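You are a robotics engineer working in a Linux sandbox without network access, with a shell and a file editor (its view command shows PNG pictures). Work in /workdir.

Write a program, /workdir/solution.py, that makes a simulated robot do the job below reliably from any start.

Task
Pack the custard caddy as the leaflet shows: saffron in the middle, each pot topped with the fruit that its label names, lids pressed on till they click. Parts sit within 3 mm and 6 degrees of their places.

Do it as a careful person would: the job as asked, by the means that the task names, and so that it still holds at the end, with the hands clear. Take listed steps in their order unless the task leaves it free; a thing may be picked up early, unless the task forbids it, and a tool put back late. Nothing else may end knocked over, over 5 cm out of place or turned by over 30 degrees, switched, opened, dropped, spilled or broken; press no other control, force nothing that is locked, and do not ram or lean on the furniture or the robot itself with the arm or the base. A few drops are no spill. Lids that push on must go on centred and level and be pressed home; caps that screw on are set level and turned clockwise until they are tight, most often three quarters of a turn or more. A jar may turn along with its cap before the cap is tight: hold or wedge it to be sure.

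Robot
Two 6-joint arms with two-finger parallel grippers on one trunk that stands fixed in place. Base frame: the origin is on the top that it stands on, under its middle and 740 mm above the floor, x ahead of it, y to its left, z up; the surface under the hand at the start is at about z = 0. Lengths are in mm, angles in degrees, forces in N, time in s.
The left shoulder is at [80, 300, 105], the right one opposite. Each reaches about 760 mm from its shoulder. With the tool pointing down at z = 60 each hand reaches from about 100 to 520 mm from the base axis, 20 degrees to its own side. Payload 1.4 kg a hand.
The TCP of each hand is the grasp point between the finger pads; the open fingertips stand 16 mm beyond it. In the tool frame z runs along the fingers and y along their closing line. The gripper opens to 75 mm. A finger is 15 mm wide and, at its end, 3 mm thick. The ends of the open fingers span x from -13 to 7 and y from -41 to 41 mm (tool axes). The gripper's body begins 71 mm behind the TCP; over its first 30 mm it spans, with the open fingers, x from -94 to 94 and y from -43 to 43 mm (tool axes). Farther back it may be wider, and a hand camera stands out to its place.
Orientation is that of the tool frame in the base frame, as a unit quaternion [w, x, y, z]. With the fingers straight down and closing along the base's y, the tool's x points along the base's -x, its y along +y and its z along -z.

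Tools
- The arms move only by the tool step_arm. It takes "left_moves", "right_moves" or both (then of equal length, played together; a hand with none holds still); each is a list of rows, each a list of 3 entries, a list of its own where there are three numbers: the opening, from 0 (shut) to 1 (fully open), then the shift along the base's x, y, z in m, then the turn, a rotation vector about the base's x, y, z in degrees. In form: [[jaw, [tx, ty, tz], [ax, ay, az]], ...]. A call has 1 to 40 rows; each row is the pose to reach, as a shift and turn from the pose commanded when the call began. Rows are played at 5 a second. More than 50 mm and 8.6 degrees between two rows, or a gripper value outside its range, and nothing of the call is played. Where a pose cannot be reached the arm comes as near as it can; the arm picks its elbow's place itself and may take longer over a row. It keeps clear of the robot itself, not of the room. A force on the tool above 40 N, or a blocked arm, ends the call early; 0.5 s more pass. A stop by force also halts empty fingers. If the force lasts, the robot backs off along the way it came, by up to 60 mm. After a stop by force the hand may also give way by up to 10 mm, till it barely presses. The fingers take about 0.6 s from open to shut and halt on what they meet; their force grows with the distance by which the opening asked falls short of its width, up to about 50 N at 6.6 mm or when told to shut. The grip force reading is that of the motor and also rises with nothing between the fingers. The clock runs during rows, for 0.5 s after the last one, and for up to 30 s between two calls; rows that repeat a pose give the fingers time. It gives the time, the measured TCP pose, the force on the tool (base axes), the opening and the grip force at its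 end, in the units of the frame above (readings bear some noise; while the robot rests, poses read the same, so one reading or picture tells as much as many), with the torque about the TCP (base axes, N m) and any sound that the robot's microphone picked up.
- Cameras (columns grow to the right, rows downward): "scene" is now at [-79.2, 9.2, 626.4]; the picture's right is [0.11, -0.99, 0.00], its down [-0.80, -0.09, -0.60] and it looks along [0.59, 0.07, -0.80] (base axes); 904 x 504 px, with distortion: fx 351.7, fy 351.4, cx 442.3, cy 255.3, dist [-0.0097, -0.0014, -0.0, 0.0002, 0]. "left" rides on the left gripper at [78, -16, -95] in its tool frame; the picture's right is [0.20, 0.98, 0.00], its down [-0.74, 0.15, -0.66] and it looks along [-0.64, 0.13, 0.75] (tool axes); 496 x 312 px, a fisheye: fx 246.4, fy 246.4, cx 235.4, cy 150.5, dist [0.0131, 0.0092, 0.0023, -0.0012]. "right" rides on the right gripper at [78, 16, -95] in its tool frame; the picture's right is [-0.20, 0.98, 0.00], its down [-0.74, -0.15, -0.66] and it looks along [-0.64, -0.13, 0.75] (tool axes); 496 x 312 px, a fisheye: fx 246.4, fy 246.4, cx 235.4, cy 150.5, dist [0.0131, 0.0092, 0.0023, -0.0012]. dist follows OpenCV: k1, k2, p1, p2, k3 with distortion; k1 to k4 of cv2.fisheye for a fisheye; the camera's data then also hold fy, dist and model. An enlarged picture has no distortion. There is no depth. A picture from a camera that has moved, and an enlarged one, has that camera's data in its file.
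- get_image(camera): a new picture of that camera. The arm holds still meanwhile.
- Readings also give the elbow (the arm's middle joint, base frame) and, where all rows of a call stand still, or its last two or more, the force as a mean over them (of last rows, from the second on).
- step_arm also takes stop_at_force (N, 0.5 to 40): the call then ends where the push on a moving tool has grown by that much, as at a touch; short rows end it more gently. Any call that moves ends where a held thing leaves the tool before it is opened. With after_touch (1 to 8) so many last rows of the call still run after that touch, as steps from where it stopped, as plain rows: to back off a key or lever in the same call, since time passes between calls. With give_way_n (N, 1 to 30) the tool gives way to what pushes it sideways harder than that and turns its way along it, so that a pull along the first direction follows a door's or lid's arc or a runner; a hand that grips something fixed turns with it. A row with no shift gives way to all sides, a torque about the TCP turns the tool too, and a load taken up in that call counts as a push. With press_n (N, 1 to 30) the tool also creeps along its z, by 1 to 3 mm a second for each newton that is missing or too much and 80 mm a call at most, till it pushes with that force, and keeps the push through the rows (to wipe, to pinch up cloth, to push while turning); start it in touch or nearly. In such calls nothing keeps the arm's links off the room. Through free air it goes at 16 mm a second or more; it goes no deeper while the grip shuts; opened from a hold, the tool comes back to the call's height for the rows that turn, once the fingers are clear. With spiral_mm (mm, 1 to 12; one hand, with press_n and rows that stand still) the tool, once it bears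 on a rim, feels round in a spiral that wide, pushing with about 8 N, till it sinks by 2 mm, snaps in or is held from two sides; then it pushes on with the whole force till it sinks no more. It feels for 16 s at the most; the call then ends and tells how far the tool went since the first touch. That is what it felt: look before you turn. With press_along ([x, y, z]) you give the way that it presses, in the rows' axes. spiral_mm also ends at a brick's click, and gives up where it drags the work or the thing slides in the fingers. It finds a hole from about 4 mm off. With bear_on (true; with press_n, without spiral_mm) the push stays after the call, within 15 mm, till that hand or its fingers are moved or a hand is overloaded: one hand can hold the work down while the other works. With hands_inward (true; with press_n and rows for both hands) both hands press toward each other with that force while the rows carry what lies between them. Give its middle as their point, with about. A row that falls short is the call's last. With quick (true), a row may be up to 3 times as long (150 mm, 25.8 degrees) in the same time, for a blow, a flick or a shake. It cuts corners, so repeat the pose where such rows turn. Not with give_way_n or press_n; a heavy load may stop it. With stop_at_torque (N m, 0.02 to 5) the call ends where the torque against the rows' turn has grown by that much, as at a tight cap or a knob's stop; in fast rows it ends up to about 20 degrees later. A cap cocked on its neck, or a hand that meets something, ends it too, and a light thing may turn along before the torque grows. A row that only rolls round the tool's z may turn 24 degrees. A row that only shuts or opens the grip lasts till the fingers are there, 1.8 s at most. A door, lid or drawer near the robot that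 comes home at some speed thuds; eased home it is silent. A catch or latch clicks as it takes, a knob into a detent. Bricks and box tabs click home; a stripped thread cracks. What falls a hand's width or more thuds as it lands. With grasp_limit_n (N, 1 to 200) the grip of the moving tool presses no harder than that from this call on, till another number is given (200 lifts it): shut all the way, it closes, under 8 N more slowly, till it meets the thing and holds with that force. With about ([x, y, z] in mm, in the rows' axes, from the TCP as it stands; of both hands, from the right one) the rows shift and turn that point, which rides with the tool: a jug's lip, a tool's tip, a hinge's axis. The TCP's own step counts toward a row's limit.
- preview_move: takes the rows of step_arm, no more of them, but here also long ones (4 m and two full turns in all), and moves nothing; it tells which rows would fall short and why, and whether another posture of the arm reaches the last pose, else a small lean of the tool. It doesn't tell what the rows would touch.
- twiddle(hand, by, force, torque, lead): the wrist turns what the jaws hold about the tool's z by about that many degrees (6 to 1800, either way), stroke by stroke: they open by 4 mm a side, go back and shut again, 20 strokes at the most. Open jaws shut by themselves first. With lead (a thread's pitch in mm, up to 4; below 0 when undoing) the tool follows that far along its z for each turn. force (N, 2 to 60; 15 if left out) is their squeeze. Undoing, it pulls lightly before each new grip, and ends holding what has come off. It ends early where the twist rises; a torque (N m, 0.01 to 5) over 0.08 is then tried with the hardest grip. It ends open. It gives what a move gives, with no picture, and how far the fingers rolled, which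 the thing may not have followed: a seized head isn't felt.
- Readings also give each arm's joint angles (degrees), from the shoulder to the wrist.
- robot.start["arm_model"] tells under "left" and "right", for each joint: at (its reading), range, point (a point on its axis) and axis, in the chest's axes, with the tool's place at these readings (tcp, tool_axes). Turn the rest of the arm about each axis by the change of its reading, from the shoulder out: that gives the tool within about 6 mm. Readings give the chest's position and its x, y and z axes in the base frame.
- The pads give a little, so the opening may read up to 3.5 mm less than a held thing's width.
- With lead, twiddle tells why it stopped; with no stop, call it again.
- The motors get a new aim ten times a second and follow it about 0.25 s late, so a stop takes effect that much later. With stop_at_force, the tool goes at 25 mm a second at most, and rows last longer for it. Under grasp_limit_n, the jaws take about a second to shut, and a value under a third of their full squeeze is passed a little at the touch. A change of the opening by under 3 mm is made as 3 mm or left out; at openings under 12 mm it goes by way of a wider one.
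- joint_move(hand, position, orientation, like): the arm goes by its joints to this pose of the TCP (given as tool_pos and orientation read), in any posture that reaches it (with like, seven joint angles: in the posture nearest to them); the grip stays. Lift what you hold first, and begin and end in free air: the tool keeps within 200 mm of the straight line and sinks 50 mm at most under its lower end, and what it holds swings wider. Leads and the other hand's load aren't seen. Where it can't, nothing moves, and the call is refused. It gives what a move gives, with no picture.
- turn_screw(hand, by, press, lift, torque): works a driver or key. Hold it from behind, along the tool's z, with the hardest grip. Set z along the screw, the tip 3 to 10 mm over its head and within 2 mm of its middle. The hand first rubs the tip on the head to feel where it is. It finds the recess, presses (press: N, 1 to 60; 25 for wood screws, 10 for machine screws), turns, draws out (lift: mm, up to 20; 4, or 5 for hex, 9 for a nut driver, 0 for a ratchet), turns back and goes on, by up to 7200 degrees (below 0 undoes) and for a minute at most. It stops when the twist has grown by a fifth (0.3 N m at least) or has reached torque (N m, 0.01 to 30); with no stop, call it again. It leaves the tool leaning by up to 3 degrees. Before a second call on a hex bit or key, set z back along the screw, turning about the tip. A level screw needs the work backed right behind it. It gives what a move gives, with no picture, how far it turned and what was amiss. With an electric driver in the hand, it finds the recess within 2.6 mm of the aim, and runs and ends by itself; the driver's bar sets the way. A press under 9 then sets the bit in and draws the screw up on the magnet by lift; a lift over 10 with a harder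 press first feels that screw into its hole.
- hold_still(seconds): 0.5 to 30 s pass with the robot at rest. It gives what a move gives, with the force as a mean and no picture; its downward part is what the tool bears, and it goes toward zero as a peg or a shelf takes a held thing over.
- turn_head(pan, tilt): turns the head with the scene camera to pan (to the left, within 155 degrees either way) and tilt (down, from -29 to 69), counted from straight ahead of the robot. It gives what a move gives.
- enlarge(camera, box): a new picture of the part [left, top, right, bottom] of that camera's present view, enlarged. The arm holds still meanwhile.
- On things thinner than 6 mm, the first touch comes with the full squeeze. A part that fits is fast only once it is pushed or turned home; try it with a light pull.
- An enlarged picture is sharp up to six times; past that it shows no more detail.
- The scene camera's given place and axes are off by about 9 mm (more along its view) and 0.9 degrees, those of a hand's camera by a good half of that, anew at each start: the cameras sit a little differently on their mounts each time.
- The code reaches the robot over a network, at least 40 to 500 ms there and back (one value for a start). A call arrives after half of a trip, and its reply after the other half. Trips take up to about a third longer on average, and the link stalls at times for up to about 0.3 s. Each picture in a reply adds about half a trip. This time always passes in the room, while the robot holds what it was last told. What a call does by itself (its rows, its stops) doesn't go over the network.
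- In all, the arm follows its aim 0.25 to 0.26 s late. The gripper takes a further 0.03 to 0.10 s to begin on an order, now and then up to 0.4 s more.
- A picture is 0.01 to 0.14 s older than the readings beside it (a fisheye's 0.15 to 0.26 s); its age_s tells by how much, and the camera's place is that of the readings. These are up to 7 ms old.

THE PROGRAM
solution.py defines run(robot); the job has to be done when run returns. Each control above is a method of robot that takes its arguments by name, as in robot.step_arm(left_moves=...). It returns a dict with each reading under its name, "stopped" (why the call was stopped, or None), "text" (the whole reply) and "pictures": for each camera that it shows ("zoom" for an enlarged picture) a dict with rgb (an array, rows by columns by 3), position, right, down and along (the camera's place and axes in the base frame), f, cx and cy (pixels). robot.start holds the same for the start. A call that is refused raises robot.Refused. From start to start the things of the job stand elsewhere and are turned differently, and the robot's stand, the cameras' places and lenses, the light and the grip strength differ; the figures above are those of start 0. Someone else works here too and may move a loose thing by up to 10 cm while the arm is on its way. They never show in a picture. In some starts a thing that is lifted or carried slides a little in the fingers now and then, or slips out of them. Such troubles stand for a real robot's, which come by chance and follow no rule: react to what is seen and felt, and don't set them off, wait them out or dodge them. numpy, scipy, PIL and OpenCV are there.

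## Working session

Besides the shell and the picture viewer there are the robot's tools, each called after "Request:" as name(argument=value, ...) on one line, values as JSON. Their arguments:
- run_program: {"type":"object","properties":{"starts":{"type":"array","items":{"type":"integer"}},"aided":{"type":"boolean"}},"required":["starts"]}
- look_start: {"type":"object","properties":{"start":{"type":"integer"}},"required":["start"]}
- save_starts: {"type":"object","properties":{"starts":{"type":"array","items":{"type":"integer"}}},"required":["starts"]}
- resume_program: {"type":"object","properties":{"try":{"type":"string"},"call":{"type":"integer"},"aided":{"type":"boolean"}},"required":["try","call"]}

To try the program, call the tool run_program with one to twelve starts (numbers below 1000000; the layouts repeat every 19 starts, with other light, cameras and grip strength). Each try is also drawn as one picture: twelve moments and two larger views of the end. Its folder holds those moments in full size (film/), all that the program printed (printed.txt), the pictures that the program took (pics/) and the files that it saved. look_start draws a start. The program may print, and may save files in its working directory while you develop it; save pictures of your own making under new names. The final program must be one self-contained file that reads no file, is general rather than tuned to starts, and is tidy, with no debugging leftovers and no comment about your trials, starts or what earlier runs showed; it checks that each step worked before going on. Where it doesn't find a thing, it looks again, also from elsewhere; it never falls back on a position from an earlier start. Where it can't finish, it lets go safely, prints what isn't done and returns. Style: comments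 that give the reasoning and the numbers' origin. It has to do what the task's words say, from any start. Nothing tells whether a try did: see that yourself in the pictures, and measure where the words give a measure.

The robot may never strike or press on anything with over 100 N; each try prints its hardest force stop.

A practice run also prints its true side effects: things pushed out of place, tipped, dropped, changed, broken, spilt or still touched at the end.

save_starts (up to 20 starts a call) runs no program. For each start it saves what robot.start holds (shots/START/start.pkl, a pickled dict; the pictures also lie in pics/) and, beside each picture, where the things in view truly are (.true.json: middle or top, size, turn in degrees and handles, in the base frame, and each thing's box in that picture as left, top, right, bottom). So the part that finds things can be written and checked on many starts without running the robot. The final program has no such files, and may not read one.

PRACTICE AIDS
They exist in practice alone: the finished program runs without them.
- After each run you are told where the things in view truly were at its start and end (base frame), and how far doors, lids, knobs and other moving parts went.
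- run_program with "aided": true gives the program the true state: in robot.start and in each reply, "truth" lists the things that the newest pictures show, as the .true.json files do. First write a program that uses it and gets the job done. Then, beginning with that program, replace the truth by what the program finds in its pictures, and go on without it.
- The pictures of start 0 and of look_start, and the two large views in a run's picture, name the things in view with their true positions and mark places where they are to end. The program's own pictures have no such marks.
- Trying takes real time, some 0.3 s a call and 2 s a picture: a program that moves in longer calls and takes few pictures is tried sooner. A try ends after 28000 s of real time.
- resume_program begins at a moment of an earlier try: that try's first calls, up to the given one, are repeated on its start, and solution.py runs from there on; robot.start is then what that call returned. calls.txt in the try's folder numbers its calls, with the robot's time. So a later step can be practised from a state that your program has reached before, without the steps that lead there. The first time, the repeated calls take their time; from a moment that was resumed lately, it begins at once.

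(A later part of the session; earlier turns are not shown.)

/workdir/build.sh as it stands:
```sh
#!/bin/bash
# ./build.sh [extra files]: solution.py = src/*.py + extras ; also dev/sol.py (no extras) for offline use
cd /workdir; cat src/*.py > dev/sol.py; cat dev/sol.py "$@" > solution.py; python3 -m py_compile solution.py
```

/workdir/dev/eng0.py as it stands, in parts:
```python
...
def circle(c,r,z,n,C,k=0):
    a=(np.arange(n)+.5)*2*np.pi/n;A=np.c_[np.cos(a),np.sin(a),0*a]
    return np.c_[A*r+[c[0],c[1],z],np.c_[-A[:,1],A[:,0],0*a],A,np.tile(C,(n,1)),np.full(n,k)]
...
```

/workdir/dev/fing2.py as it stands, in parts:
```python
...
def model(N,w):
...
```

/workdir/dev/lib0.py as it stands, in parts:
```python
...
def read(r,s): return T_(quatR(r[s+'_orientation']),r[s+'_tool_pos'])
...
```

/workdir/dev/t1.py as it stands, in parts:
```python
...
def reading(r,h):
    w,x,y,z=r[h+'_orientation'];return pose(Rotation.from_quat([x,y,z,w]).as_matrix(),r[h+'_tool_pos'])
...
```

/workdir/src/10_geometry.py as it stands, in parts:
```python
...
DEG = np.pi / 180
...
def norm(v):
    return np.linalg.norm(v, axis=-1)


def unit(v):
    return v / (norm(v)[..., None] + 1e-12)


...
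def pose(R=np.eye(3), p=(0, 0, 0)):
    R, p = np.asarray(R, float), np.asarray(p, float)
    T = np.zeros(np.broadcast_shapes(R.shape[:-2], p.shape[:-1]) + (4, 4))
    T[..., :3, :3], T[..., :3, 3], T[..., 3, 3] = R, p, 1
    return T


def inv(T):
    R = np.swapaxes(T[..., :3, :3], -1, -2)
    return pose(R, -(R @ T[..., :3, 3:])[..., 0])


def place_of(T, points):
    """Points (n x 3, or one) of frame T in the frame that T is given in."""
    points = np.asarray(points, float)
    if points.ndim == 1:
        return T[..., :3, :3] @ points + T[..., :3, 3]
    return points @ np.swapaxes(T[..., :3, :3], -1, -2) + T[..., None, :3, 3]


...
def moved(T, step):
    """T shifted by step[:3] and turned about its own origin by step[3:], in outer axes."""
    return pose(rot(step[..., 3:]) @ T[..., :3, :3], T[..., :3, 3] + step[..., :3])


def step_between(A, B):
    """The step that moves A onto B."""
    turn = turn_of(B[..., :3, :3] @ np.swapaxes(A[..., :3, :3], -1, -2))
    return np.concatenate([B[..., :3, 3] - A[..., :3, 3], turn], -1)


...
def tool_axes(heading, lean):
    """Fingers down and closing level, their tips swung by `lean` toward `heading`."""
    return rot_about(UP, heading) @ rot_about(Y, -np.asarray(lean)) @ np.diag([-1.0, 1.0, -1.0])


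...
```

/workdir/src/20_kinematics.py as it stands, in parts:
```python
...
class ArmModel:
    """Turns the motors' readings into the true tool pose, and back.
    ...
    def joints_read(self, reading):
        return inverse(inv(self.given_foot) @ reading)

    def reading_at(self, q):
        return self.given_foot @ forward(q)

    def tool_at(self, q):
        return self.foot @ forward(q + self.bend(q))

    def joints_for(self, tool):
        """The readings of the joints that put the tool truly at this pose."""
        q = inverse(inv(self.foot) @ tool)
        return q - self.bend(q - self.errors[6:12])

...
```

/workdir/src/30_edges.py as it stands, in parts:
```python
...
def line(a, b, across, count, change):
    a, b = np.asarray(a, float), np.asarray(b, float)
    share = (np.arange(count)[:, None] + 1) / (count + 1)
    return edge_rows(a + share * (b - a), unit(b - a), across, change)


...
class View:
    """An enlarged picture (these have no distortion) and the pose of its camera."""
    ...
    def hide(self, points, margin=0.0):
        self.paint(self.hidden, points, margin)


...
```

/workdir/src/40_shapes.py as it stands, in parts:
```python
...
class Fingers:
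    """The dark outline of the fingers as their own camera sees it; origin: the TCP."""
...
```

View /workdir/tmp/m0.png

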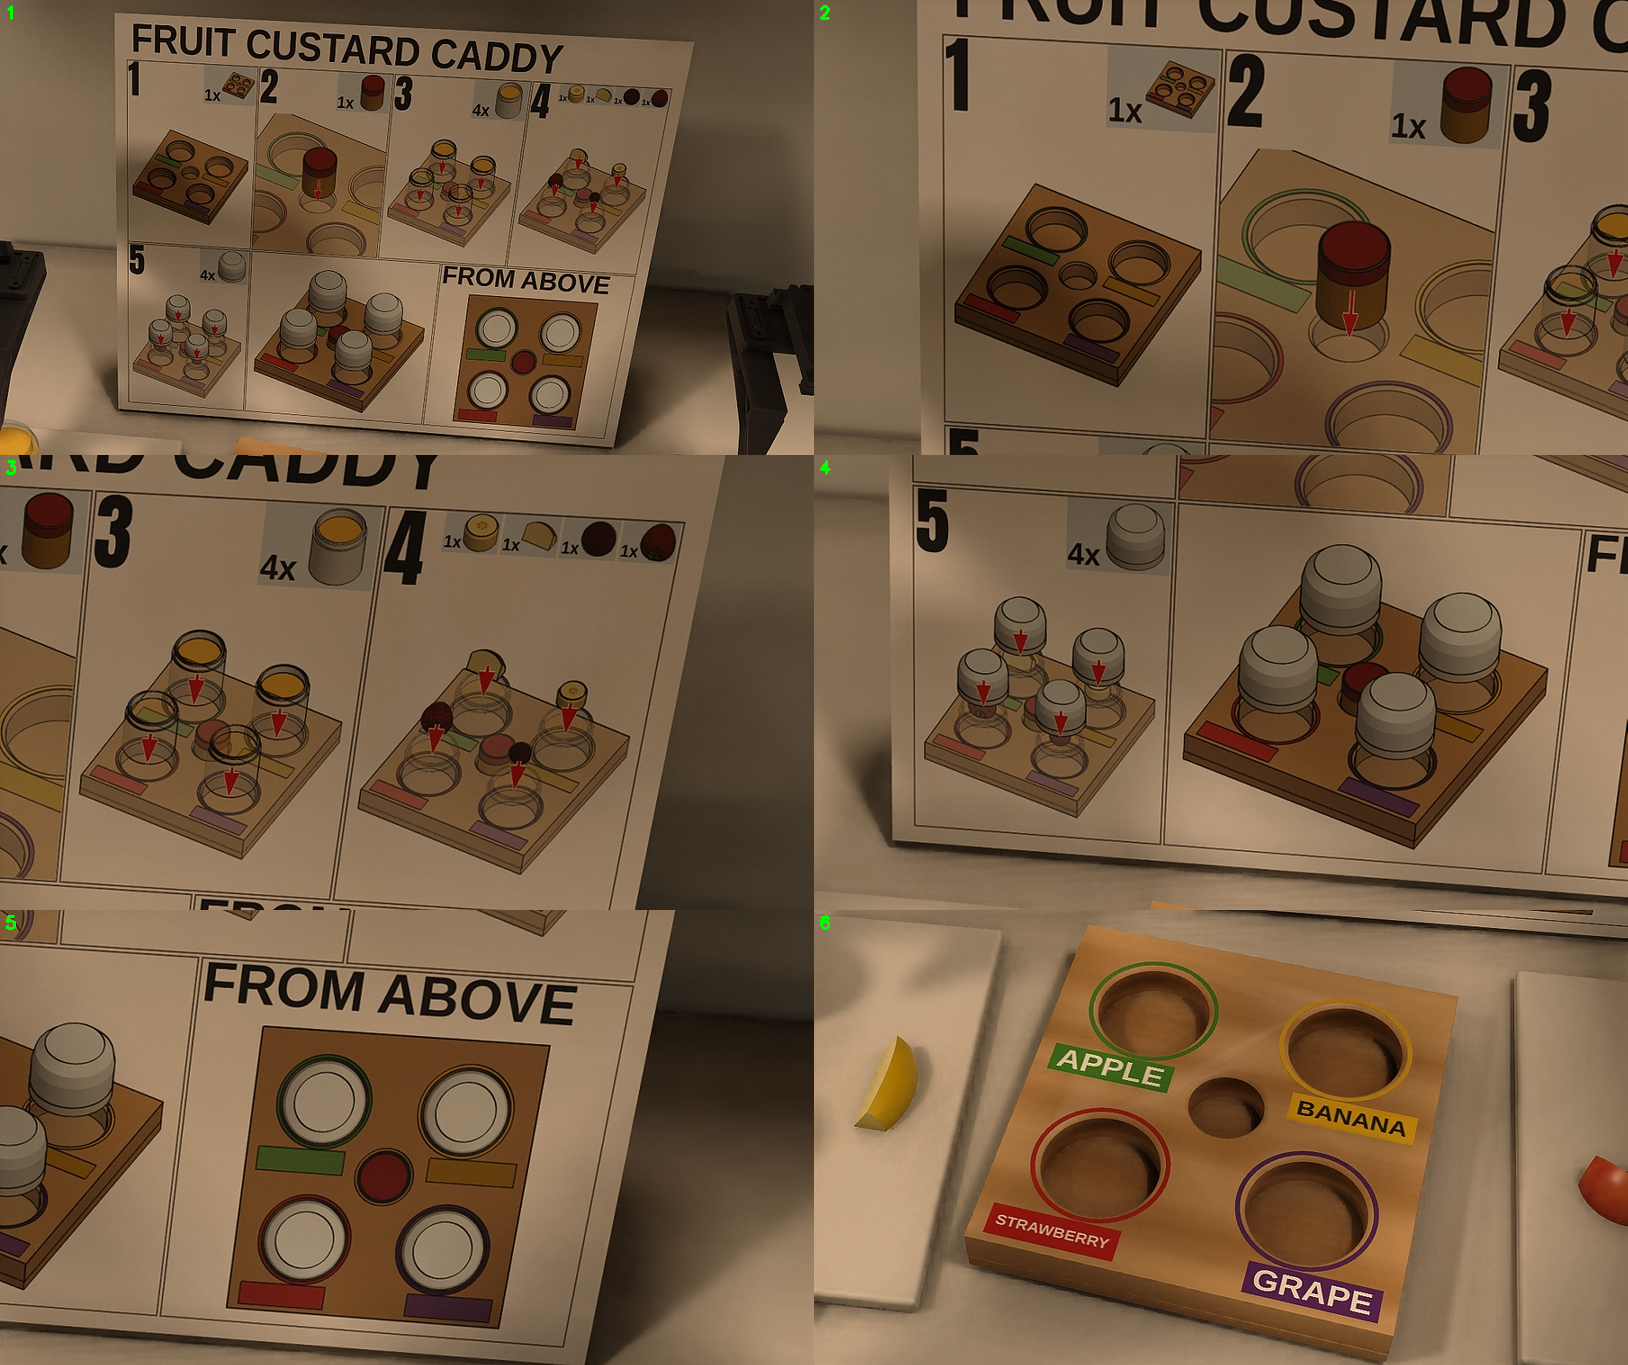

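```bash
cd /workdir && df -h . | tail -1 && du -sh runs && cat runs/008_start0/pics/001_zoom.json && python3 - <<'E'
import pickle,numpy as np
st,log=pickle.load(open('runs/008_start0/log.pkl','rb'))
print({k:v for k,v in st['pictures']['left'].items() if k!='rgb'})
print({k:v for k,v in st['pictures']['scene'].items() if k!='rgb'})
g=[l for l in log if l[0]=='go'];print(g[3][3].keys());print(g[3][3]['text'][:1200])
for l in [l for l in log if l[0]=='pic'][:40:4]: print(l[1],l[2],l[4]['f'],l[4]['cx'],l[4]['cy'],l[4]['rgb'].shape)
E
```

```text
/dev/vda        252G  1.9G   80G   3% /
202M	runscat: runs/008_start0/pics/001_zoom.json: No such file or directory
```

```bash
cd /workdir && ls runs/008_start0/pics | head -8; python3 - <<'E'
import pickle,numpy as np
st,log=pickle.load(open('runs/008_start0/log.pkl','rb'))
print({k:v for k,v in st['pictures']['left'].items() if k!='rgb'})
print({k:v for k,v in st['pictures']['scene'].items() if k!='rgb'})
g=[l for l in log if l[0]=='go'];print(g[3][3].keys());print(g[3][3]['text'][:1200])
for l in [l for l in log if l[0]=='pic'][:40:4]: print(l[1],l[2],l[4]['f'],l[4]['cx'],l[4]['cy'],l[4]['rgb'].shape)
print({k:v for k,v in l[4].items() if k!='rgb'})
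E
```

```text
000_left.json
000_left.png
000_right.json
000_right.png
000_scene.json
000_scene.png
003_zoom.json
003_zoom.png
{'position': array([322.3, 280. , 211.7]), 'right': array([-0.2007,  0.9797, -0.0026]), 'down': array([0.7489, 0.1551, 0.6443]), 'along': array([ 0.6316,  0.1273, -0.7648]), 'f': 246.4, 'cx': 235.4, 'cy': 150.5, 'fy': 246.4, 'dist': array([ 0.0131,  0.0092,  0.0023, -0.0012]), 'model': 'fisheye', 'age_s': 0.187}
{'position': array([-79.2,   9.2, 626.4]), 'right': array([ 0.1128, -0.9936,  0.    ]), 'down': array([-0.7978, -0.0906, -0.5961]), 'along': array([ 0.5923,  0.0673, -0.8029]), 'f': 351.7, 'cx': 442.3, 'cy': 255.3, 'fy': 351.4, 'dist': array([-0.0097, -0.0014, -0.    ,  0.0002,  0.    ]), 'model': 'radial', 'age_s': 0.041}
dict_keys(['stopped', 'text', 't', 'left_tool_pos', 'left_orientation', 'left_force', 'left_mean force', 'left_wrist_torque', 'left_gripper_width', 'left_finger_force', 'left_joint angles', 'left_elbow', 'right_tool_pos', 'right_orientation', 'right_force', 'right_mean force', 'right_wrist_torque', 'right_gripper_width', 'right_finger_force', 'right_joint angles', 'right_elbow', "left joints allow a turn about the tool's z of", 'chest position', 'chest axes', 'head pan, tilt', 'truth'])
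t: 7.9
left_tool_pos: [237.6, 90.8, 110.9]
left_orientation: [0.001, 0.421, 0.907, 0.001]
left_force: [-0.2, -0.3, 1.1]
left_mean force: [0.14, -0.18, 0.14]
left_wrist_torque: [0.0, 0.03, 0.0]
left_gripper_width: 30.0
left_finger_force: 0.1
left_joint angles: [49.7, 10.1, 0.0, 96.8, 73.1, 90.1, 0.0]
left_elbow: [102.9, 249.9, 364.9]
right_tool_pos: [395.3, -296.2, 122.3]
right_orientation: [-0.022, 0.0, 1.0, 0.003]
right_force: [0.3, 0.7, 0.3]
right_mean force: [-0.11, -0.04, 0.09]
right_wrist_torque: [-0.01, 0.03, 0.02]
right_gripper_width: 75.0
right_finger_force: 0.1
right_joint angles: [0.4, 26.5, 0.0, 72.8, 83.1, 89.6, 0.4]
right_elbow: [198.0, -299.0, 341.4]
left joints allow a turn about the tool's z of: [120.0, -120.0]
chest position: [-0.1, 0.1, 104.8]
chest axes: [[1.0, 0.0, 0.0], [0.0, 1.0, 0.0], [0.0, 0.0, 1.0]]
head pan, tilt: [6.5, 53.4]
left [125, 60, 345, 280] 470.0 248.9 198.5 (496, 496, 3)
left [125, 60, 345, 280] 470.0 248.9 198.5 (496, 496, 3)
left [125, 60, 345, 280] 470.0 248.9 198.5 (496, 496, 3)
right [125, 60, 345, 280] 470.0 248.9 198.5 (496, 496, 3)
right [125, 60, 345, 280] 470.0 248.9 198.5 (496, 496, 3)
scene [351.11182412 104.47863257 468.62174212 221.98855058] 1509.6 591.6 649.4 (506, 904, 3)
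left [169.64160563  15.11531732 267.05169782 112.52540951] 1057.3 332.6 660.4 (496, 496, 3)
right [181.57271973   0.         325.16456179 141.35689003] 715.4 182.2 522.3 (496, 496, 3)
right [208.97516238  14.42013191 295.56994145 101.01491098] 1173.3 155.6 734.7 (496, 496, 3)
{'position': array([ 305.3, -281.4,  151.9]), 'right': array([-0.8521,  0.5187,  0.07  ]), 'down': array([0.3062, 0.3856, 0.8704]), 'along': array([ 0.4245,  0.763 , -0.4874]), 'f': 1173.3, 'cx': 155.6, 'cy': 734.7, 'age_s': 0.162}
```

```bash
cd /workdir && cat > src/50_robot.py <<'E'


# ---------------------------------------------------------------------------
# The robot's controls, in terms of true poses.
# ---------------------------------------------------------------------------

FULL_OPENING = 75.0
# Row lengths, a row lasting 0.2 s: well under the limits of 50 mm and 8.6 degrees.
FREE_PACE, CARRY_PACE, SLOW_PACE = (36.0, 7 * DEG), (20.0, 4 * DEG), (7.0, 2 * DEG)
# Joint angles that draw an arm up and out of the scene camera's view of the table.
REST = {"left": np.array([20, -25, -10, 80, 0, 0]) * DEG,
        "right": np.array([-20, -25, -10, 80, 0, 0]) * DEG}


def camera_pose(picture):
    axes = np.stack([picture["right"], picture["down"], picture["along"]], 1)
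    return pose(Rotation.from_matrix(axes).as_matrix(), picture["position"])


def tool_reading(reply, side):
    w, x, y, z = reply[side + "_orientation"]
    return pose(Rotation.from_quat([x, y, z, w]).as_matrix(), reply[side + "_tool_pos"])


class Lens:
    """Takes enlarged pictures of given points with one of the cameras."""

    def __init__(self, robot, name):
        given = robot.start["pictures"][name]
        self.robot, self.name, self.fisheye = robot, name, given.get("model") == "fisheye"
        self.f, self.centre = given["f"], np.array([given["cx"], given["cy"]])
        self.size = np.array(np.shape(given["rgb"])[1::-1])

    def pixels(self, camera, points):
        """Where points lie in the plain picture; its slight distortion doesn't matter here."""
        local = place_of(inv(camera), points)
        if self.fisheye:
            angle = np.arctan2(norm(local[..., :2]), local[..., 2])
            return self.centre + self.f * angle[..., None] * unit(local[..., :2])
        return self.centre + self.f * local[..., :2] / np.maximum(local[..., 2:], 1.0)

    def sees(self, camera, points):
        pixels = self.pixels(camera, points)
        return np.all((pixels > 0) & (pixels < self.size), -1)

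    def picture(self, camera, points):
        pixels = self.pixels(camera, points)
        low = np.clip(pixels.min(0), 0, self.size - 40)
        high = np.clip(pixels.max(0), low + 40, self.size)
        box = [float(v) for v in (*low, *high)]
        return self.robot.enlarge(camera=self.name, box=box)["pictures"]["zoom"]


def straight(A, B):
    """Poses from A to B, close enough together to stand for the line."""
    step = step_between(A, B)
    count = 2 + int(max(norm(step[:3]) / 8, norm(step[3:]) / (2 * DEG)))
    return moved(A, np.linspace(0, 1, count)[:, None] * step)


class Arm:
    """One arm, its gripper and its camera.

    Every move is given as a change from the last reading. The command's lead over the reading
    is thereby carried along, and nothing has to be known about it after a stop.
    """

    def __init__(self, robot, side):
        self.robot, self.side, self.lens = robot, side, Lens(robot, side)
        mount = inv(tool_reading(robot.start, side)) @ camera_pose(robot.start["pictures"][side])
        self.model = ArmModel(side, mount)
        self.jaw = FULL_OPENING
        self.note(robot.start)

    def note(self, reply):
        self.reply = reply
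        self.q = self.model.joints_read(tool_reading(reply, self.side))
        self.opening = reply[self.side + "_gripper_width"]

    @property
    def tool(self):
        return self.model.tool_at(self.q)

    @property
    def camera(self):
        return self.tool @ self.model.mount

    def send(self, steps, **options):
        """Plays rows; true if they ran to their end."""
        rows = [[float(self.jaw / FULL_OPENING), (s[:3] / 1000).tolist(), (s[3:] / DEG).tolist()]
                for s in steps]
        self.note(self.robot.step_arm(**{self.side + "_moves": rows}, **options))
        return not self.reply["stopped"]

    def follow(self, joints, pace, **options):
        """Goes through these joint readings, starting and ending softly."""
        joints = np.vstack([self.q, joints])
        poses = self.model.reading_at(joints)
        steps = step_between(poses[:-1], poses[1:])
        length = np.r_[0, np.cumsum(np.maximum(norm(steps[:, :3]) / pace[0], norm(steps[:, 3:]) / pace[1]))]
        count = int(np.ceil(length[-1])) + 1
        speeds = np.minimum(np.minimum(np.arange(count) + 1, count - np.arange(count)), 2) / 2
        at = np.cumsum(speeds) / speeds.sum() * length[-1]
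        rows = self.model.reading_at(np.stack([np.interp(at, length, q) for q in joints.T], 1))
        # Twenty rows turn the tool by less than half a turn, which a rotation vector can hold.
        base = poses[0]
        for k in range(0, count, 20):
            part = rows[k:k + 20]
            if not self.send(step_between(base, np.concatenate([part, part[-1:]])), **options):
                return False
            base = part[-1]
        return True

    def glide(self, tool, pace=SLOW_PACE, **options):
        """Moves the tool along a straight line."""
        return self.follow(self.model.joints_for(straight(self.tool, tool)[1:]), pace, **options)

    def settle(self, tool, within=0.4):
        """Corrects until the reading agrees: the joints' friction leaves some 2 mm after a move."""
        wanted = self.model.reading_at(self.model.joints_for(tool))
        for _ in range(6):
            step = step_between(self.model.reading_at(self.q), wanted)
            if norm(step[:3]) < within and norm(step[3:]) < 1.5 * within * DEG:
                return True
            if norm(step[:3]) > 8 or norm(step[3:]) > 4 * DEG:
                self.glide(tool)
            else:
                self.send([step, step])
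        return False

    def set_jaw(self, opening, **options):
        self.jaw = float(np.clip(opening, 0, FULL_OPENING))
        self.send(np.zeros((3, 6)), **options)

    def look(self, points):
        """A View of these points with the fingers marked as hidden."""
        picture = self.lens.picture(self.camera, points)
        self.q = self.model.joints_read(camera_pose(picture) @ inv(self.model.given_mount))
        view = View(picture, self.camera)
        for solid in Fingers(self.opening).solids:
            view.hide(place_of(self.tool, solid), 1.0)
        return view
E
cat > dev/rec.py <<'E'
"""dev recorder: exec'd into the solution namespace by experiments"""
import pickle as _pk, time as _tm, sys as _sys
class Rec:
    def __init__(s,robot):
        s._r=robot;s.start=robot.start;s.Refused=robot.Refused;s.log=[];s.n=0;s.truth=robot.start.get('truth')
    def __getattr__(s,name):
        f=getattr(s._r,name)
        def g(**kw):
            s.n+=1
            r=f(**kw)
            if r.get('truth'): s.truth=r['truth']
            q={k:v for k,v in r.items() if k!='pictures'}
            q['pictures']={c:{**{k:v for k,v in p.items() if k!='rgb'},'n':s.n} for c,p in (r.get('pictures') or {}).items()}
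            for p in (r.get('pictures') or {}).values(): p['n']=s.n
            s.log.append((name,kw,q));return r
        return g
    def dump(s,**extra):
        _pk.dump(dict(start=s.start,log=s.log,**extra),open('rec.pkl','wb'))
E
cat > tmp/e1.py <<'E'

exec(open('/workdir/dev/rec.py').read())
def ring_cloud(c,r,h):
    a=np.arange(8)*np.pi/4
    return np.array([[c[0]+r*np.cos(t),c[1]+r*np.sin(t),c[2]+z] for t in a for z in (-h,h)])
def jpath(a,b): return np.linspace(a,b,30)[1:]
def run(robot):
    R=Rec(robot)
    try: work(R)
    finally: R.dump()
def work(R):
    tr=[t for t in R.start['truth'] if t['name']=='custard caddy'][0] if isinstance(R.start['truth'],list) else None
    arms={s:Arm(R,s) for s in ('left','right')}
    for s,a in arms.items():
        print(s,a.q.round(2),a.follow(jpath(a.q,REST[s]),FREE_PACE),(a.q-REST[s]).round(3)/DEG,a.tool[:3,3].round())
    r=R.turn_head(pan=0,tilt=56)
    lens=Lens(R,'scene');r=R.get_image(camera='scene');cam=camera_pose(r['pictures']['scene'])
    for y0 in (-600,-220,180):
        lens.picture(cam,np.array([[x,y,z] for x in (120,560) for y in (y0,y0+420) for z in (0,60)]))
    a=arms['left']
    for p,h,l in (((330,120,130),-30,10),((330,120,110),-30,10),((331,118,110),-30,10),((330,120,110),-30,10),((420,300,130),10,20),((200,400,130),30,0),((400,60,130),-30,30)):
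        T=pose(tool_axes(h*DEG,l*DEG),p)
        a.follow(jpath(a.q,a.model.joints_for(T)),FREE_PACE)
        print(p)
        for i in range(6):
            e=step_between(a.tool,T);print('   ',e[:3].round(1),(e[3:]/DEG).round(1),((a.model.joints_for(T)-a.q)/DEG).round(2))
            step=step_between(a.model.reading_at(a.q),a.model.reading_at(a.model.joints_for(T)))
            a.send([step,step])
E
./build.sh tmp/e1.py
```

```text
(no output)
```

Request:
run_program(starts=[0], aided=true)

```text
start 0: the program ran to its end; ended at 65 s after 56 calls; force stops 0; side effects: none; picture: runs/009_start0/film.png
truly, at the start (base frame, mm): custard caddy middle [363.0, 12.0, 15.0], turned -98.0 degrees; saffron tin middle [507.0, 365.0, 24.0], turned 95.0 degrees; custard pot middle [252.0, 399.0, 37.0], turned -126.0 degrees; custard pot middle [318.0, 271.0, 37.0], turned 90.0 degrees; custard pot middle [428.0, 454.0, 27.0], turned 8.0 degrees; custard pot middle [418.0, 271.0, 37.0], turned 90.0 degrees; ripe strawberry middle [203.0, -130.0, 14.0], turned 112.0 degrees; seedless grape middle [500.0, -259.0, 11.0], turned -29.0 degrees; apple piece middle [344.0, -179.0, 21.0], turned 54.0 degrees; banana slice middle [239.0, 218.0, 14.0], turned 165.0 degrees; dome lid middle [345.0, -267.0, 32.0], turned -3.0 degrees; dome lid middle [298.0, -455.0, 22.0], turned 41.0 degrees; dome lid middle [418.0, -261.0, 32.0], turned 89.0 degrees; dome lid middle [420.0, -441.0, 22.0], turned 89.0 degrees; pot board middle [368.0, 275.0, 5.0], turned -90.0 degrees; lid board middle [368.0, -264.0, 5.0], turned -91.0 degrees
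truly, at the end (base frame, mm): custard caddy middle [363.0, 12.0, 15.0], turned -98.0 degrees; saffron tin middle [507.0, 365.0, 24.0], turned 95.0 degrees; custard pot middle [252.0, 399.0, 37.0], turned -126.0 degrees; custard pot middle [318.0, 271.0, 37.0], turned 90.0 degrees; custard pot middle [428.0, 454.0, 27.0], turned 8.0 degrees; custard pot middle [418.0, 271.0, 37.0], turned 90.0 degrees; ripe strawberry middle [203.0, -130.0, 14.0], turned 112.0 degrees; seedless grape middle [500.0, -259.0, 11.0], turned -29.0 degrees; apple piece middle [344.0, -179.0, 21.0], turned 54.0 degrees; banana slice middle [239.0, 218.0, 14.0], turned 165.0 degrees; dome lid middle [345.0, -267.0, 32.0], turned -3.0 degrees; dome lid middle [298.0, -455.0, 22.0], turned 41.0 degrees; dome lid middle [418.0, -261.0, 32.0], turned 89.0 degrees; dome lid middle [420.0, -441.0, 22.0], turned 89.0 degrees; lemon wedge middle [368.0, 183.0, 20.0], turned 175.0 degrees; caddy leaflet middle [619.0, 0.0, 133.0], turned -90.0 degrees
25 -0.01 -0.16 -0.05]
    [-0.1 -0.1  0.4] [ 0.1  0.  -0.2] [-0.08  0.07 -0.17  0.2   0.09  0.12]
    [0.3 0.4 0.7] [ 0.1 -0.1  0. ] [ 0.02 -0.03 -0.12  0.13  0.13  0.01]
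(331, 118, 110)
    [ 0.5 -1.1 -0.6] [0.1 0.  0. ] [-0.15  0.3  -0.23  0.02  0.12 -0.17]
    [-0.5  0.7 -0.4] [-0.1  0.1  0. ] [ 0.12 -0.18  0.31 -0.12 -0.15  0.07]
    [-0.4  0.6 -0.5] [-0.1  0.1  0. ] [ 0.11 -0.15  0.29 -0.13 -0.14  0.07]
    [-0.3  0.7 -0.4] [ 0.1 -0.1  0. ] [ 0.01 -0.17  0.3  -0.15  0.13 -0.01]
    [-0.  -1.   0.8] [-0.1 -0.  -0.2] [-0.11  0.02 -0.21  0.1  -0.09  0.08]
    [1.1 0.3 1.3] [-0.1 -0.3 -0.1] [ 0.09 -0.11 -0.16  0.    0.07  0.18]
(330, 120, 110)
    [-1.4  0.3 -0.4] [ 0.  -0.1 -0.2] [-0.11 -0.35  0.52 -0.22  0.02  0.08]
    [ 1.  -0.2 -0.6] [-0.1 -0.   0. ] [ 0.11  0.11  0.01 -0.21 -0.11  0.08]
    [ 0.3 -0.1 -0.4] [0.  0.2 0. ] [ 0.04  0.21 -0.16  0.11 -0.06  0.01]
    [-0.3  0.6 -0.2] [0.2 0.4 0. ] [ 0.07  0.25 -0.25  0.42 -0.03  0.04]
    [-0.3 -0.1  0.2] [ 0.2 -0.   0. ] [-0.14  0.06 -0.12  0.18  0.23 -0.15]
    [-0.3 -0.1  0.2] [ 0.2 -0.   0. ] [-0.14  0.06 -0.12  0.18  0.23 -0.15]
(420, 300, 130)
    [1.3 2.5 2.8] [ 0.2 -0.9  0.6] [ 0.3  -0.56  0.17 -0.53  0.27 -0.21]
    [ 0.2 -1.4  0.3] [-0.3 -0.3 -0.4] [-0.07 -0.2   0.2  -0.28 -0.39  0.23]
    [-0.8 -0.6 -1.1] [ 0.1  0.6 -0.3] [-0.13  0.34 -0.24  0.47  0.01  0.23]
    [-0.9 -0.5 -1.4] [-0.1  0.4  0.1] [-0.04  0.21  0.    0.23 -0.04 -0.17]
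    [-0.6 -0.2 -1. ] [-0.1  0.3  0.2] [ 0.01  0.17 -0.03  0.19 -0.03 -0.23]
    [-0.4 -0.1 -0.6] [-0.1  0.2  0.1] [ 0.02  0.11 -0.03  0.13 -0.04 -0.1 ]
(200, 400, 130)
    [ 0.4 -2.  -2.9] [-0.4 -0.2 -0. ] [-0.13 -0.14  0.76 -0.55 -0.46 -0.12]
    [ 0.7  0.5 -0.5] [ 0.3 -0.2  0.2] [-0.03 -0.15  0.17 -0.38  0.11 -0.23]
    [0.9 0.  0.5] [ 0.1  0.2 -0. ] [-0.25  0.26 -0.3   0.14  0.15 -0.23]
    [ 0.2 -0.3  0.7] [ 0.   0.3 -0.1] [-0.26  0.19 -0.28  0.29  0.19 -0.13]
    [-1.   0.8  1.4] [ 0.2 -0.2 -0.1] [ 0.28 -0.28 -0.14  0.2   0.04  0.41]
    [-0.4  0.4  0.9] [ 0.2 -0.3 -0.1] [ 0.13 -0.33 -0.01  0.01  0.    0.26]
(400, 60, 130)
    [ 0.3 -2.3 -0.8] [-0.   0.3  0. ] [-0.17  0.56 -0.6   0.29 -0.09 -0.29]
    [ 0.7 -0.1 -0.4] [0.1 0.2 0.2] [ 0.02  0.31 -0.37  0.27  0.08 -0.16]
    [0.2 1.3 0.3] [-0.   0.1  0.2] [ 0.18 -0.09  0.01  0.13 -0.07 -0.03]
    [-0.9 -0.1  0.2] [0.1 0.  0.1] [-0.14 -0.06 -0.01  0.19  0.17 -0.18]
    [0.4 0.5 0.4] [ 0.  -0.1 -0.2] [ 0.08 -0.05 -0.02  0.01 -0.07  0.24]
    [ 0.3 -0.   0.4] [ 0.  -0.1 -0.3] [ 0.01  0.01 -0.09  0.04 -0.07  0.29]
```

```bash
cd /workdir && cat > tmp/e2.py <<'E'

exec(open('/workdir/dev/rec.py').read())
def jpath(a,b): return np.linspace(a,b,30)[1:]
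def run(robot):
    R=Rec(robot);out=[]
    try: work(R,out)
    finally: R.dump(out=out)
def work(R,out):
    a=Arm(R,'left');m=a.model
    T=pose(tool_axes(-30*DEG,10*DEG),(330,120,130))
    a.follow(jpath(a.q,m.joints_for(T)),FREE_PACE)
    c=a.q.copy();out.append((a.reply['t'],c.copy(),a.q.copy()))
    def to(d,n=1,ramp=1):
        nonlocal c
        st=[step_between(m.reading_at(c),m.reading_at(c+d*DEG*min(1,(k+1)/ramp))) for k in range(max(n,ramp))];a.send(st);c=c+d*DEG
        out.append((a.reply['t'],c.copy(),a.q.copy()))
    sg=np.array([1,1,-1,1,1,1.])
    for k in range(3): to(0*sg,5)
    for d in (0.1,-0.1,0.1):
        for k in range(14): to(d*sg)
    for k in range(2): to(0*sg,5)
    for d in (1,1,-1,-1,-1,.5,.5,.5,-.5,-.5,-.5,3,3,-3,-3):
        to(d*sg);to(0*sg,3)
    for d in (1,1,-1,-1,3,3,-3,-3):
        to(d*sg,ramp=8);to(0*sg,3)
E
./build.sh tmp/e2.py
```

```text
(no output)
```

Request:
run_program(starts=[0])

```text
start 0: the program ran to its end; ended at 103 s after 94 calls; force stops 0; side effects: none; picture: runs/010_start0/film.png
truly, at the start (base frame, mm): custard caddy middle [363.0, 12.0, 15.0], turned -98.0 degrees; saffron tin middle [507.0, 365.0, 24.0], turned 95.0 degrees; custard pot middle [252.0, 399.0, 37.0], turned -126.0 degrees; custard pot middle [318.0, 271.0, 37.0], turned 90.0 degrees; custard pot middle [428.0, 454.0, 27.0], turned 8.0 degrees; custard pot middle [418.0, 271.0, 37.0], turned 90.0 degrees; ripe strawberry middle [203.0, -130.0, 14.0], turned 112.0 degrees; seedless grape middle [500.0, -259.0, 11.0], turned -29.0 degrees; apple piece middle [344.0, -179.0, 21.0], turned 54.0 degrees; banana slice middle [239.0, 218.0, 14.0], turned 165.0 degrees; dome lid middle [345.0, -267.0,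 32.0], turned -3.0 degrees; dome lid middle [298.0, -455.0, 22.0], turned 41.0 degrees; dome lid middle [418.0, -261.0, 32.0], turned 89.0 degrees; dome lid middle [420.0, -441.0, 22.0], turned 89.0 degrees; pot board middle [368.0, 275.0, 5.0], turned -90.0 degrees; lid board middle [368.0, -264.0, 5.0], turned -91.0 degrees
truly, at the end (base frame, mm): custard caddy middle [363.0, 12.0, 15.0], turned -98.0 degrees; saffron tin middle [507.0, 365.0, 24.0], turned 95.0 degrees; custard pot middle [252.0, 399.0, 37.0], turned -126.0 degrees; custard pot middle [318.0, 271.0, 37.0], turned 90.0 degrees; custard pot middle [428.0, 454.0, 27.0], turned 8.0 degrees; custard pot middle [418.0, 271.0, 37.0], turned 90.0 degrees; ripe strawberry middle [203.0, -130.0, 14.0], turned 112.0 degrees; seedless grape middle [500.0, -259.0, 11.0], turned -29.0 degrees; apple piece middle [344.0, -179.0, 21.0], turned 54.0 degrees; banana slice middle [239.0, 218.0, 14.0], turned 165.0 degrees; dome lid middle [345.0, -267.0, 32.0], turned -3.0 degrees; dome lid middle [298.0, -455.0, 22.0], turned 41.0 degrees; dome lid middle [418.0, -261.0, 32.0], turned 89.0 degrees; dome lid middle [420.0, -441.0, 22.0], turned 89.0 degrees; lid board middle [368.0, -264.0, 5.0], turned -91.0 degrees; lemon wedge middle [368.0, 183.0, 20.0], turned 175.0 degrees
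```

```bash
cd /workdir && python3 -c "import matplotlib; print(matplotlib.__version__)"; python3 - <<'E'
import pickle,numpy as np,cv2
o=pickle.load(open('runs/010_start0/rec.pkl','rb'))['out']
c=np.degrees(np.array([x[1] for x in o]));q=np.degrees(np.array([x[2] for x in o]))
c-=c[0];q-=q[0]
im=np.full((900,1500,3),255,np.uint8)
for j in range(6):
    y0=75+150*j;cv2.line(im,(0,y0),(1500,y0),(200,200,200),1)
    for dy in (-.5,.5): cv2.line(im,(0,int(y0-dy*80)),(1500,int(y0-dy*80)),(230,230,230),1)
    for k in range(len(c)):
        x=10+k*16
        cv2.circle(im,(x,int(y0-(q[k,j]-c[k,j])*80)),3,(0,0,255),-1)
        if k: 
            cv2.line(im,(x-16,int(y0-(q[k-1,j]-c[k-1,j])*80)),(x,int(y0-(q[k,j]-c[k,j])*80)),(0,0,255),1)
            cv2.line(im,(x-16,int(y0-c[k-1,j]*10)),(x,int(y0-c[k,j]*10)),(255,0,0),1)
cv2.imwrite('tmp/a.png',im)
E
```

```text
Traceback (most recent call last):
  File "<string>", line 1, in <module>
    import matplotlib; print(matplotlib.__version__)
    ^^^^^^^^^^^^^^^^^
ModuleNotFoundError: No module named 'matplotlib'
```

View /workdir/tmp/a.png

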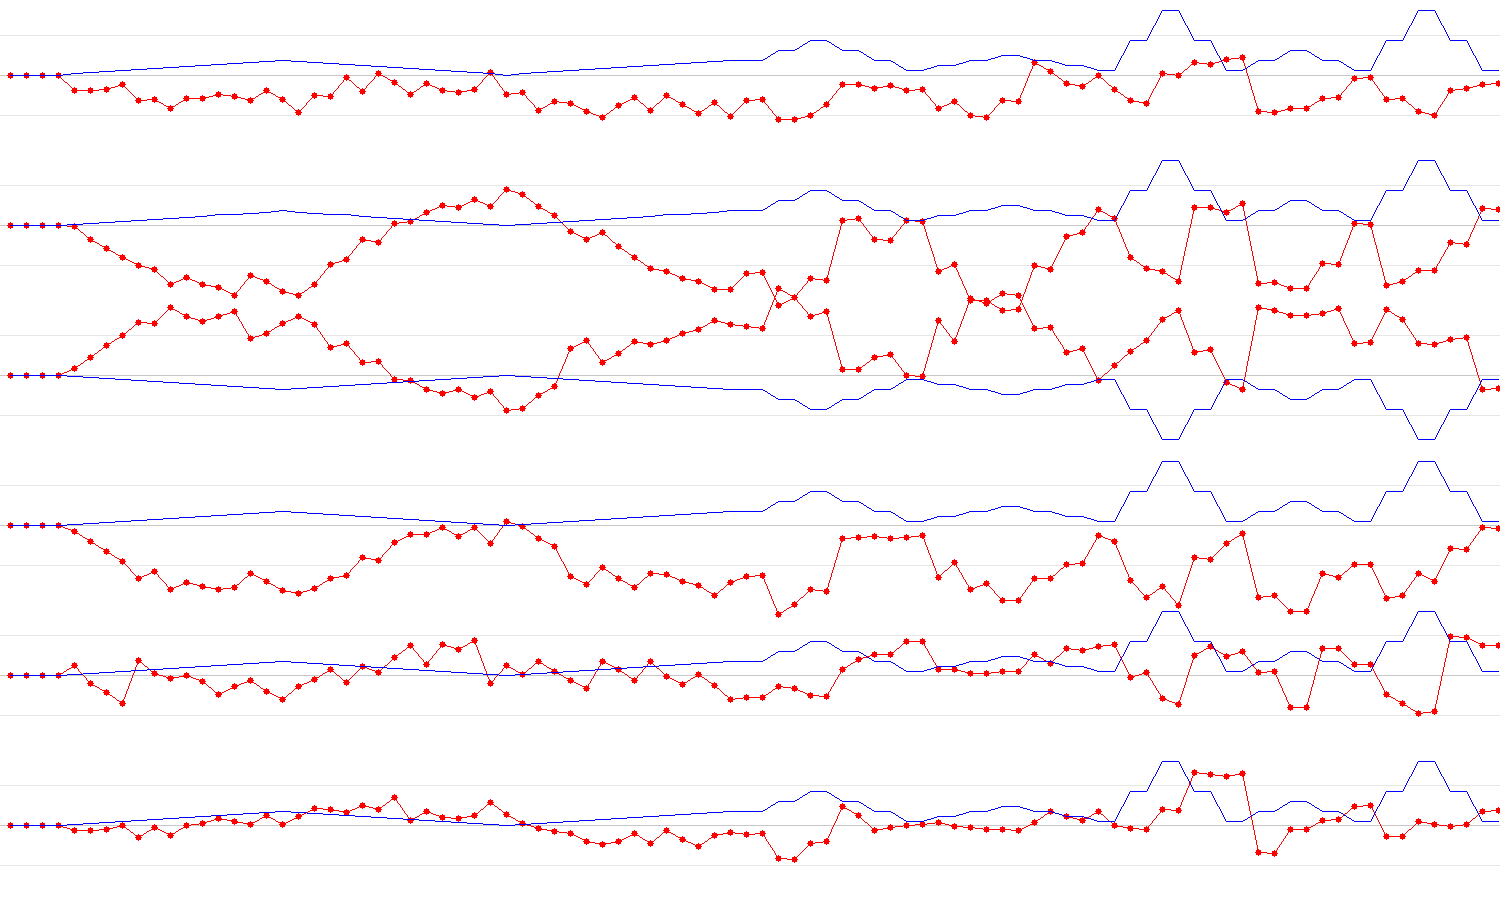

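```bash
cd /workdir
python3 - <<'E'
import re
p='src/50_robot.py';s=open(p).read()
a=s.index('    def follow(');b=s.index('    def set_jaw(')
s=s[:a]+'''    def play(self, rows, **options):
        """Goes through rows of joint readings, each joint led by its friction's width."""
        leads = [self.lead]
        for change in np.diff(np.vstack([self.q, rows]), axis=0):
            leads.append(np.clip(leads[-1] + 3 * change, -FRICTION, FRICTION))
        aims = self.model.reading_at(np.vstack([self.q, rows]) + leads)
        # Twenty rows turn the tool by less than half a turn, which a rotation vector can hold.
        # The last one is repeated, so that the arm is at rest for readings and pictures.
        for k in range(0, len(rows), 20):
            part = aims[k + 1:k + 21]
            if not self.send(step_between(aims[k], np.concatenate([part, part[-1:]])), **options):
                self.lead = 0 * FRICTION
                return False
        self.lead = np.clip(leads[-1] + rows[-1] - self.q, -FRICTION, FRICTION)
        return True

    def follow(self, joints, pace, **options):
        """Goes along a path of joint readings, starting and ending softly."""
        joints = np.vstack([self.q, joints])
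        poses = self.model.reading_at(joints)
        steps = step_between(poses[:-1], poses[1:])
        length = np.cumsum(np.maximum(norm(steps[:, :3]) / pace[0], norm(steps[:, 3:]) / pace[1]))
        count = int(np.ceil(length[-1])) + 1
        speeds = np.r_[0.5, np.ones(max(count - 2, 0)), 0.5]
        at = np.cumsum(speeds) / speeds.sum() * length[-1]
        return self.play(np.stack([np.interp(at, np.r_[0, length], q) for q in joints.T], 1), **options)

    def glide(self, tool, pace=SLOW_PACE, **options):
        """Moves the tool along a straight line."""
        return self.follow(self.model.joints_for(straight(self.tool, tool)[1:]), pace, **options)

    def settle(self, tool, within=1.0):
        """Goes there and corrects until the reading agrees; each move errs by about 1 mm."""
        for _ in range(8):
            step = step_between(self.tool, tool)
            if norm(step[:3]) < within and norm(step[3:]) < within * DEG:
                return True
            if not self.glide(tool):
                break
        return False

'''+s[b:]
s=s.replace('''        self.jaw = FULL_OPENING
''','''        self.jaw, self.lead = FULL_OPENING, 0 * FRICTION
''')
s=s.replace('''# Joint angles that draw''','''# How far each joint trails its command when crept to and fro, less a fifth against overshoot.
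FRICTION = np.array([0.12, 0.4, 0.4, 0.28, 0.2, 0.12]) * DEG
# Joint angles that draw''')
open(p,'w').write(s)
E
python3 - <<'E'
import json
for s in range(19):
    t=json.load(open(f'/workdir/shots/{s}/pics/000_scene.true.json'))['things']
    print(s,' '.join('%s(%d,%d,%d%s)'%(x['name'].split()[{'ripe':1,'seedless':1,'custard':1,'dome':1}.get(x['name'].split()[0],0)][:3]+('B' if 'board' in x['name'] else ''),*x['centre'],'/%d'%x['tilt'] if x['tilt'] else '') for x in t if x['name'] not in('custard pot','dome lid') and 'board' not in x['name']))
E
```

```text
0 cad(363,12,15) saf(507,365,24/20) str(203,-130,14) gra(500,-259,11) app(344,-179,21) ban(239,218,14/33)
1 cad(317,-100,15) saf(234,286,30) str(147,-181,14) gra(161,-249,11) app(238,-302,21) ban(235,34,13/27)
2 cad(335,-17,15) saf(232,136,24/20) str(194,-152,14) gra(212,-403,11/138) app(464,-339,21) ban(229,224,8)
3 cad(363,14,15) saf(390,449,20) str(225,-103,14) gra(342,-161,21) app(254,-193,21) ban(476,206,18)
4 cad(362,-56,15) saf(372,399,20) str(188,-218,14) gra(479,-416,21) app(445,-478,11) ban(468,76,14/90)
5 cad(325,-50,15) saf(216,181,20) str(283,-241,24) gra(463,-196,11/2) app(200,-253,11) ban(253,296,18)
6 cad(364,85,15) saf(454,-62,30) str(199,-100,14) gra(373,226,11) app(498,-217,18/22) ban(231,454,14/90) lem(368,283,20)
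7 cad(317,50,15) saf(211,299,30) str(140,-117,14) gra(279,-403,11) app(367,-116,21) ban(169,134,8) lem(329,242,20)
8 cad(363,-29,15) saf(509,297,20) str(288,-235,24) gra(500,-413,11) app(413,-386,21) ban(234,219,13/25)
9 cad(339,13,15) saf(512,404,24/20) str(288,-185,24) gra(520,-265,11) app(238,-250,17/31) ban(288,-133,13/25)
10 cad(334,102,15) saf(271,307,30) str(191,-17,14) gra(387,-65,11) app(247,-123,16/28) ban(243,513,8) lem(361,287,20)
11 cad(367,0,15) saf(458,384,30) str(225,-89,14) gra(468,-125,11) app(431,-427,11) ban(218,271,8)
12 cad(337,98,15) saf(473,261,30) str(210,-131,14) gra(367,-87,21) app(416,-273,21) ban(214,320,8) lem(368,283,20)
13 cad(334,35,15) saf(219,225,18/90) str(205,-207,14) gra(479,-129,11) app(192,-135,11) ban(449,371,18)
14 cad(346,10,15) saf(370,455,20) str(202,-156,14) gra(401,-371,21) app(512,-365,11) ban(460,158,14/90)
15 cad(335,-2,15) saf(224,179,20) str(210,-202,14) gra(451,-350,21) app(502,-389,15/27) ban(261,272,18)
16 cad(314,-109,15) saf(454,66,30) str(288,-285,24) gra(218,-378,11) app(235,-320,16/30) ban(235,258,14/29)
17 cad(317,0,15) saf(214,129,25/23) str(164,-107,14) gra(221,-129,11) app(171,-162,11) ban(265,400,18)
18 cad(349,67,15) saf(398,233,30) str(147,-161,14) gra(207,-81,21) app(201,-140,21) lem(318,233,20)
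```

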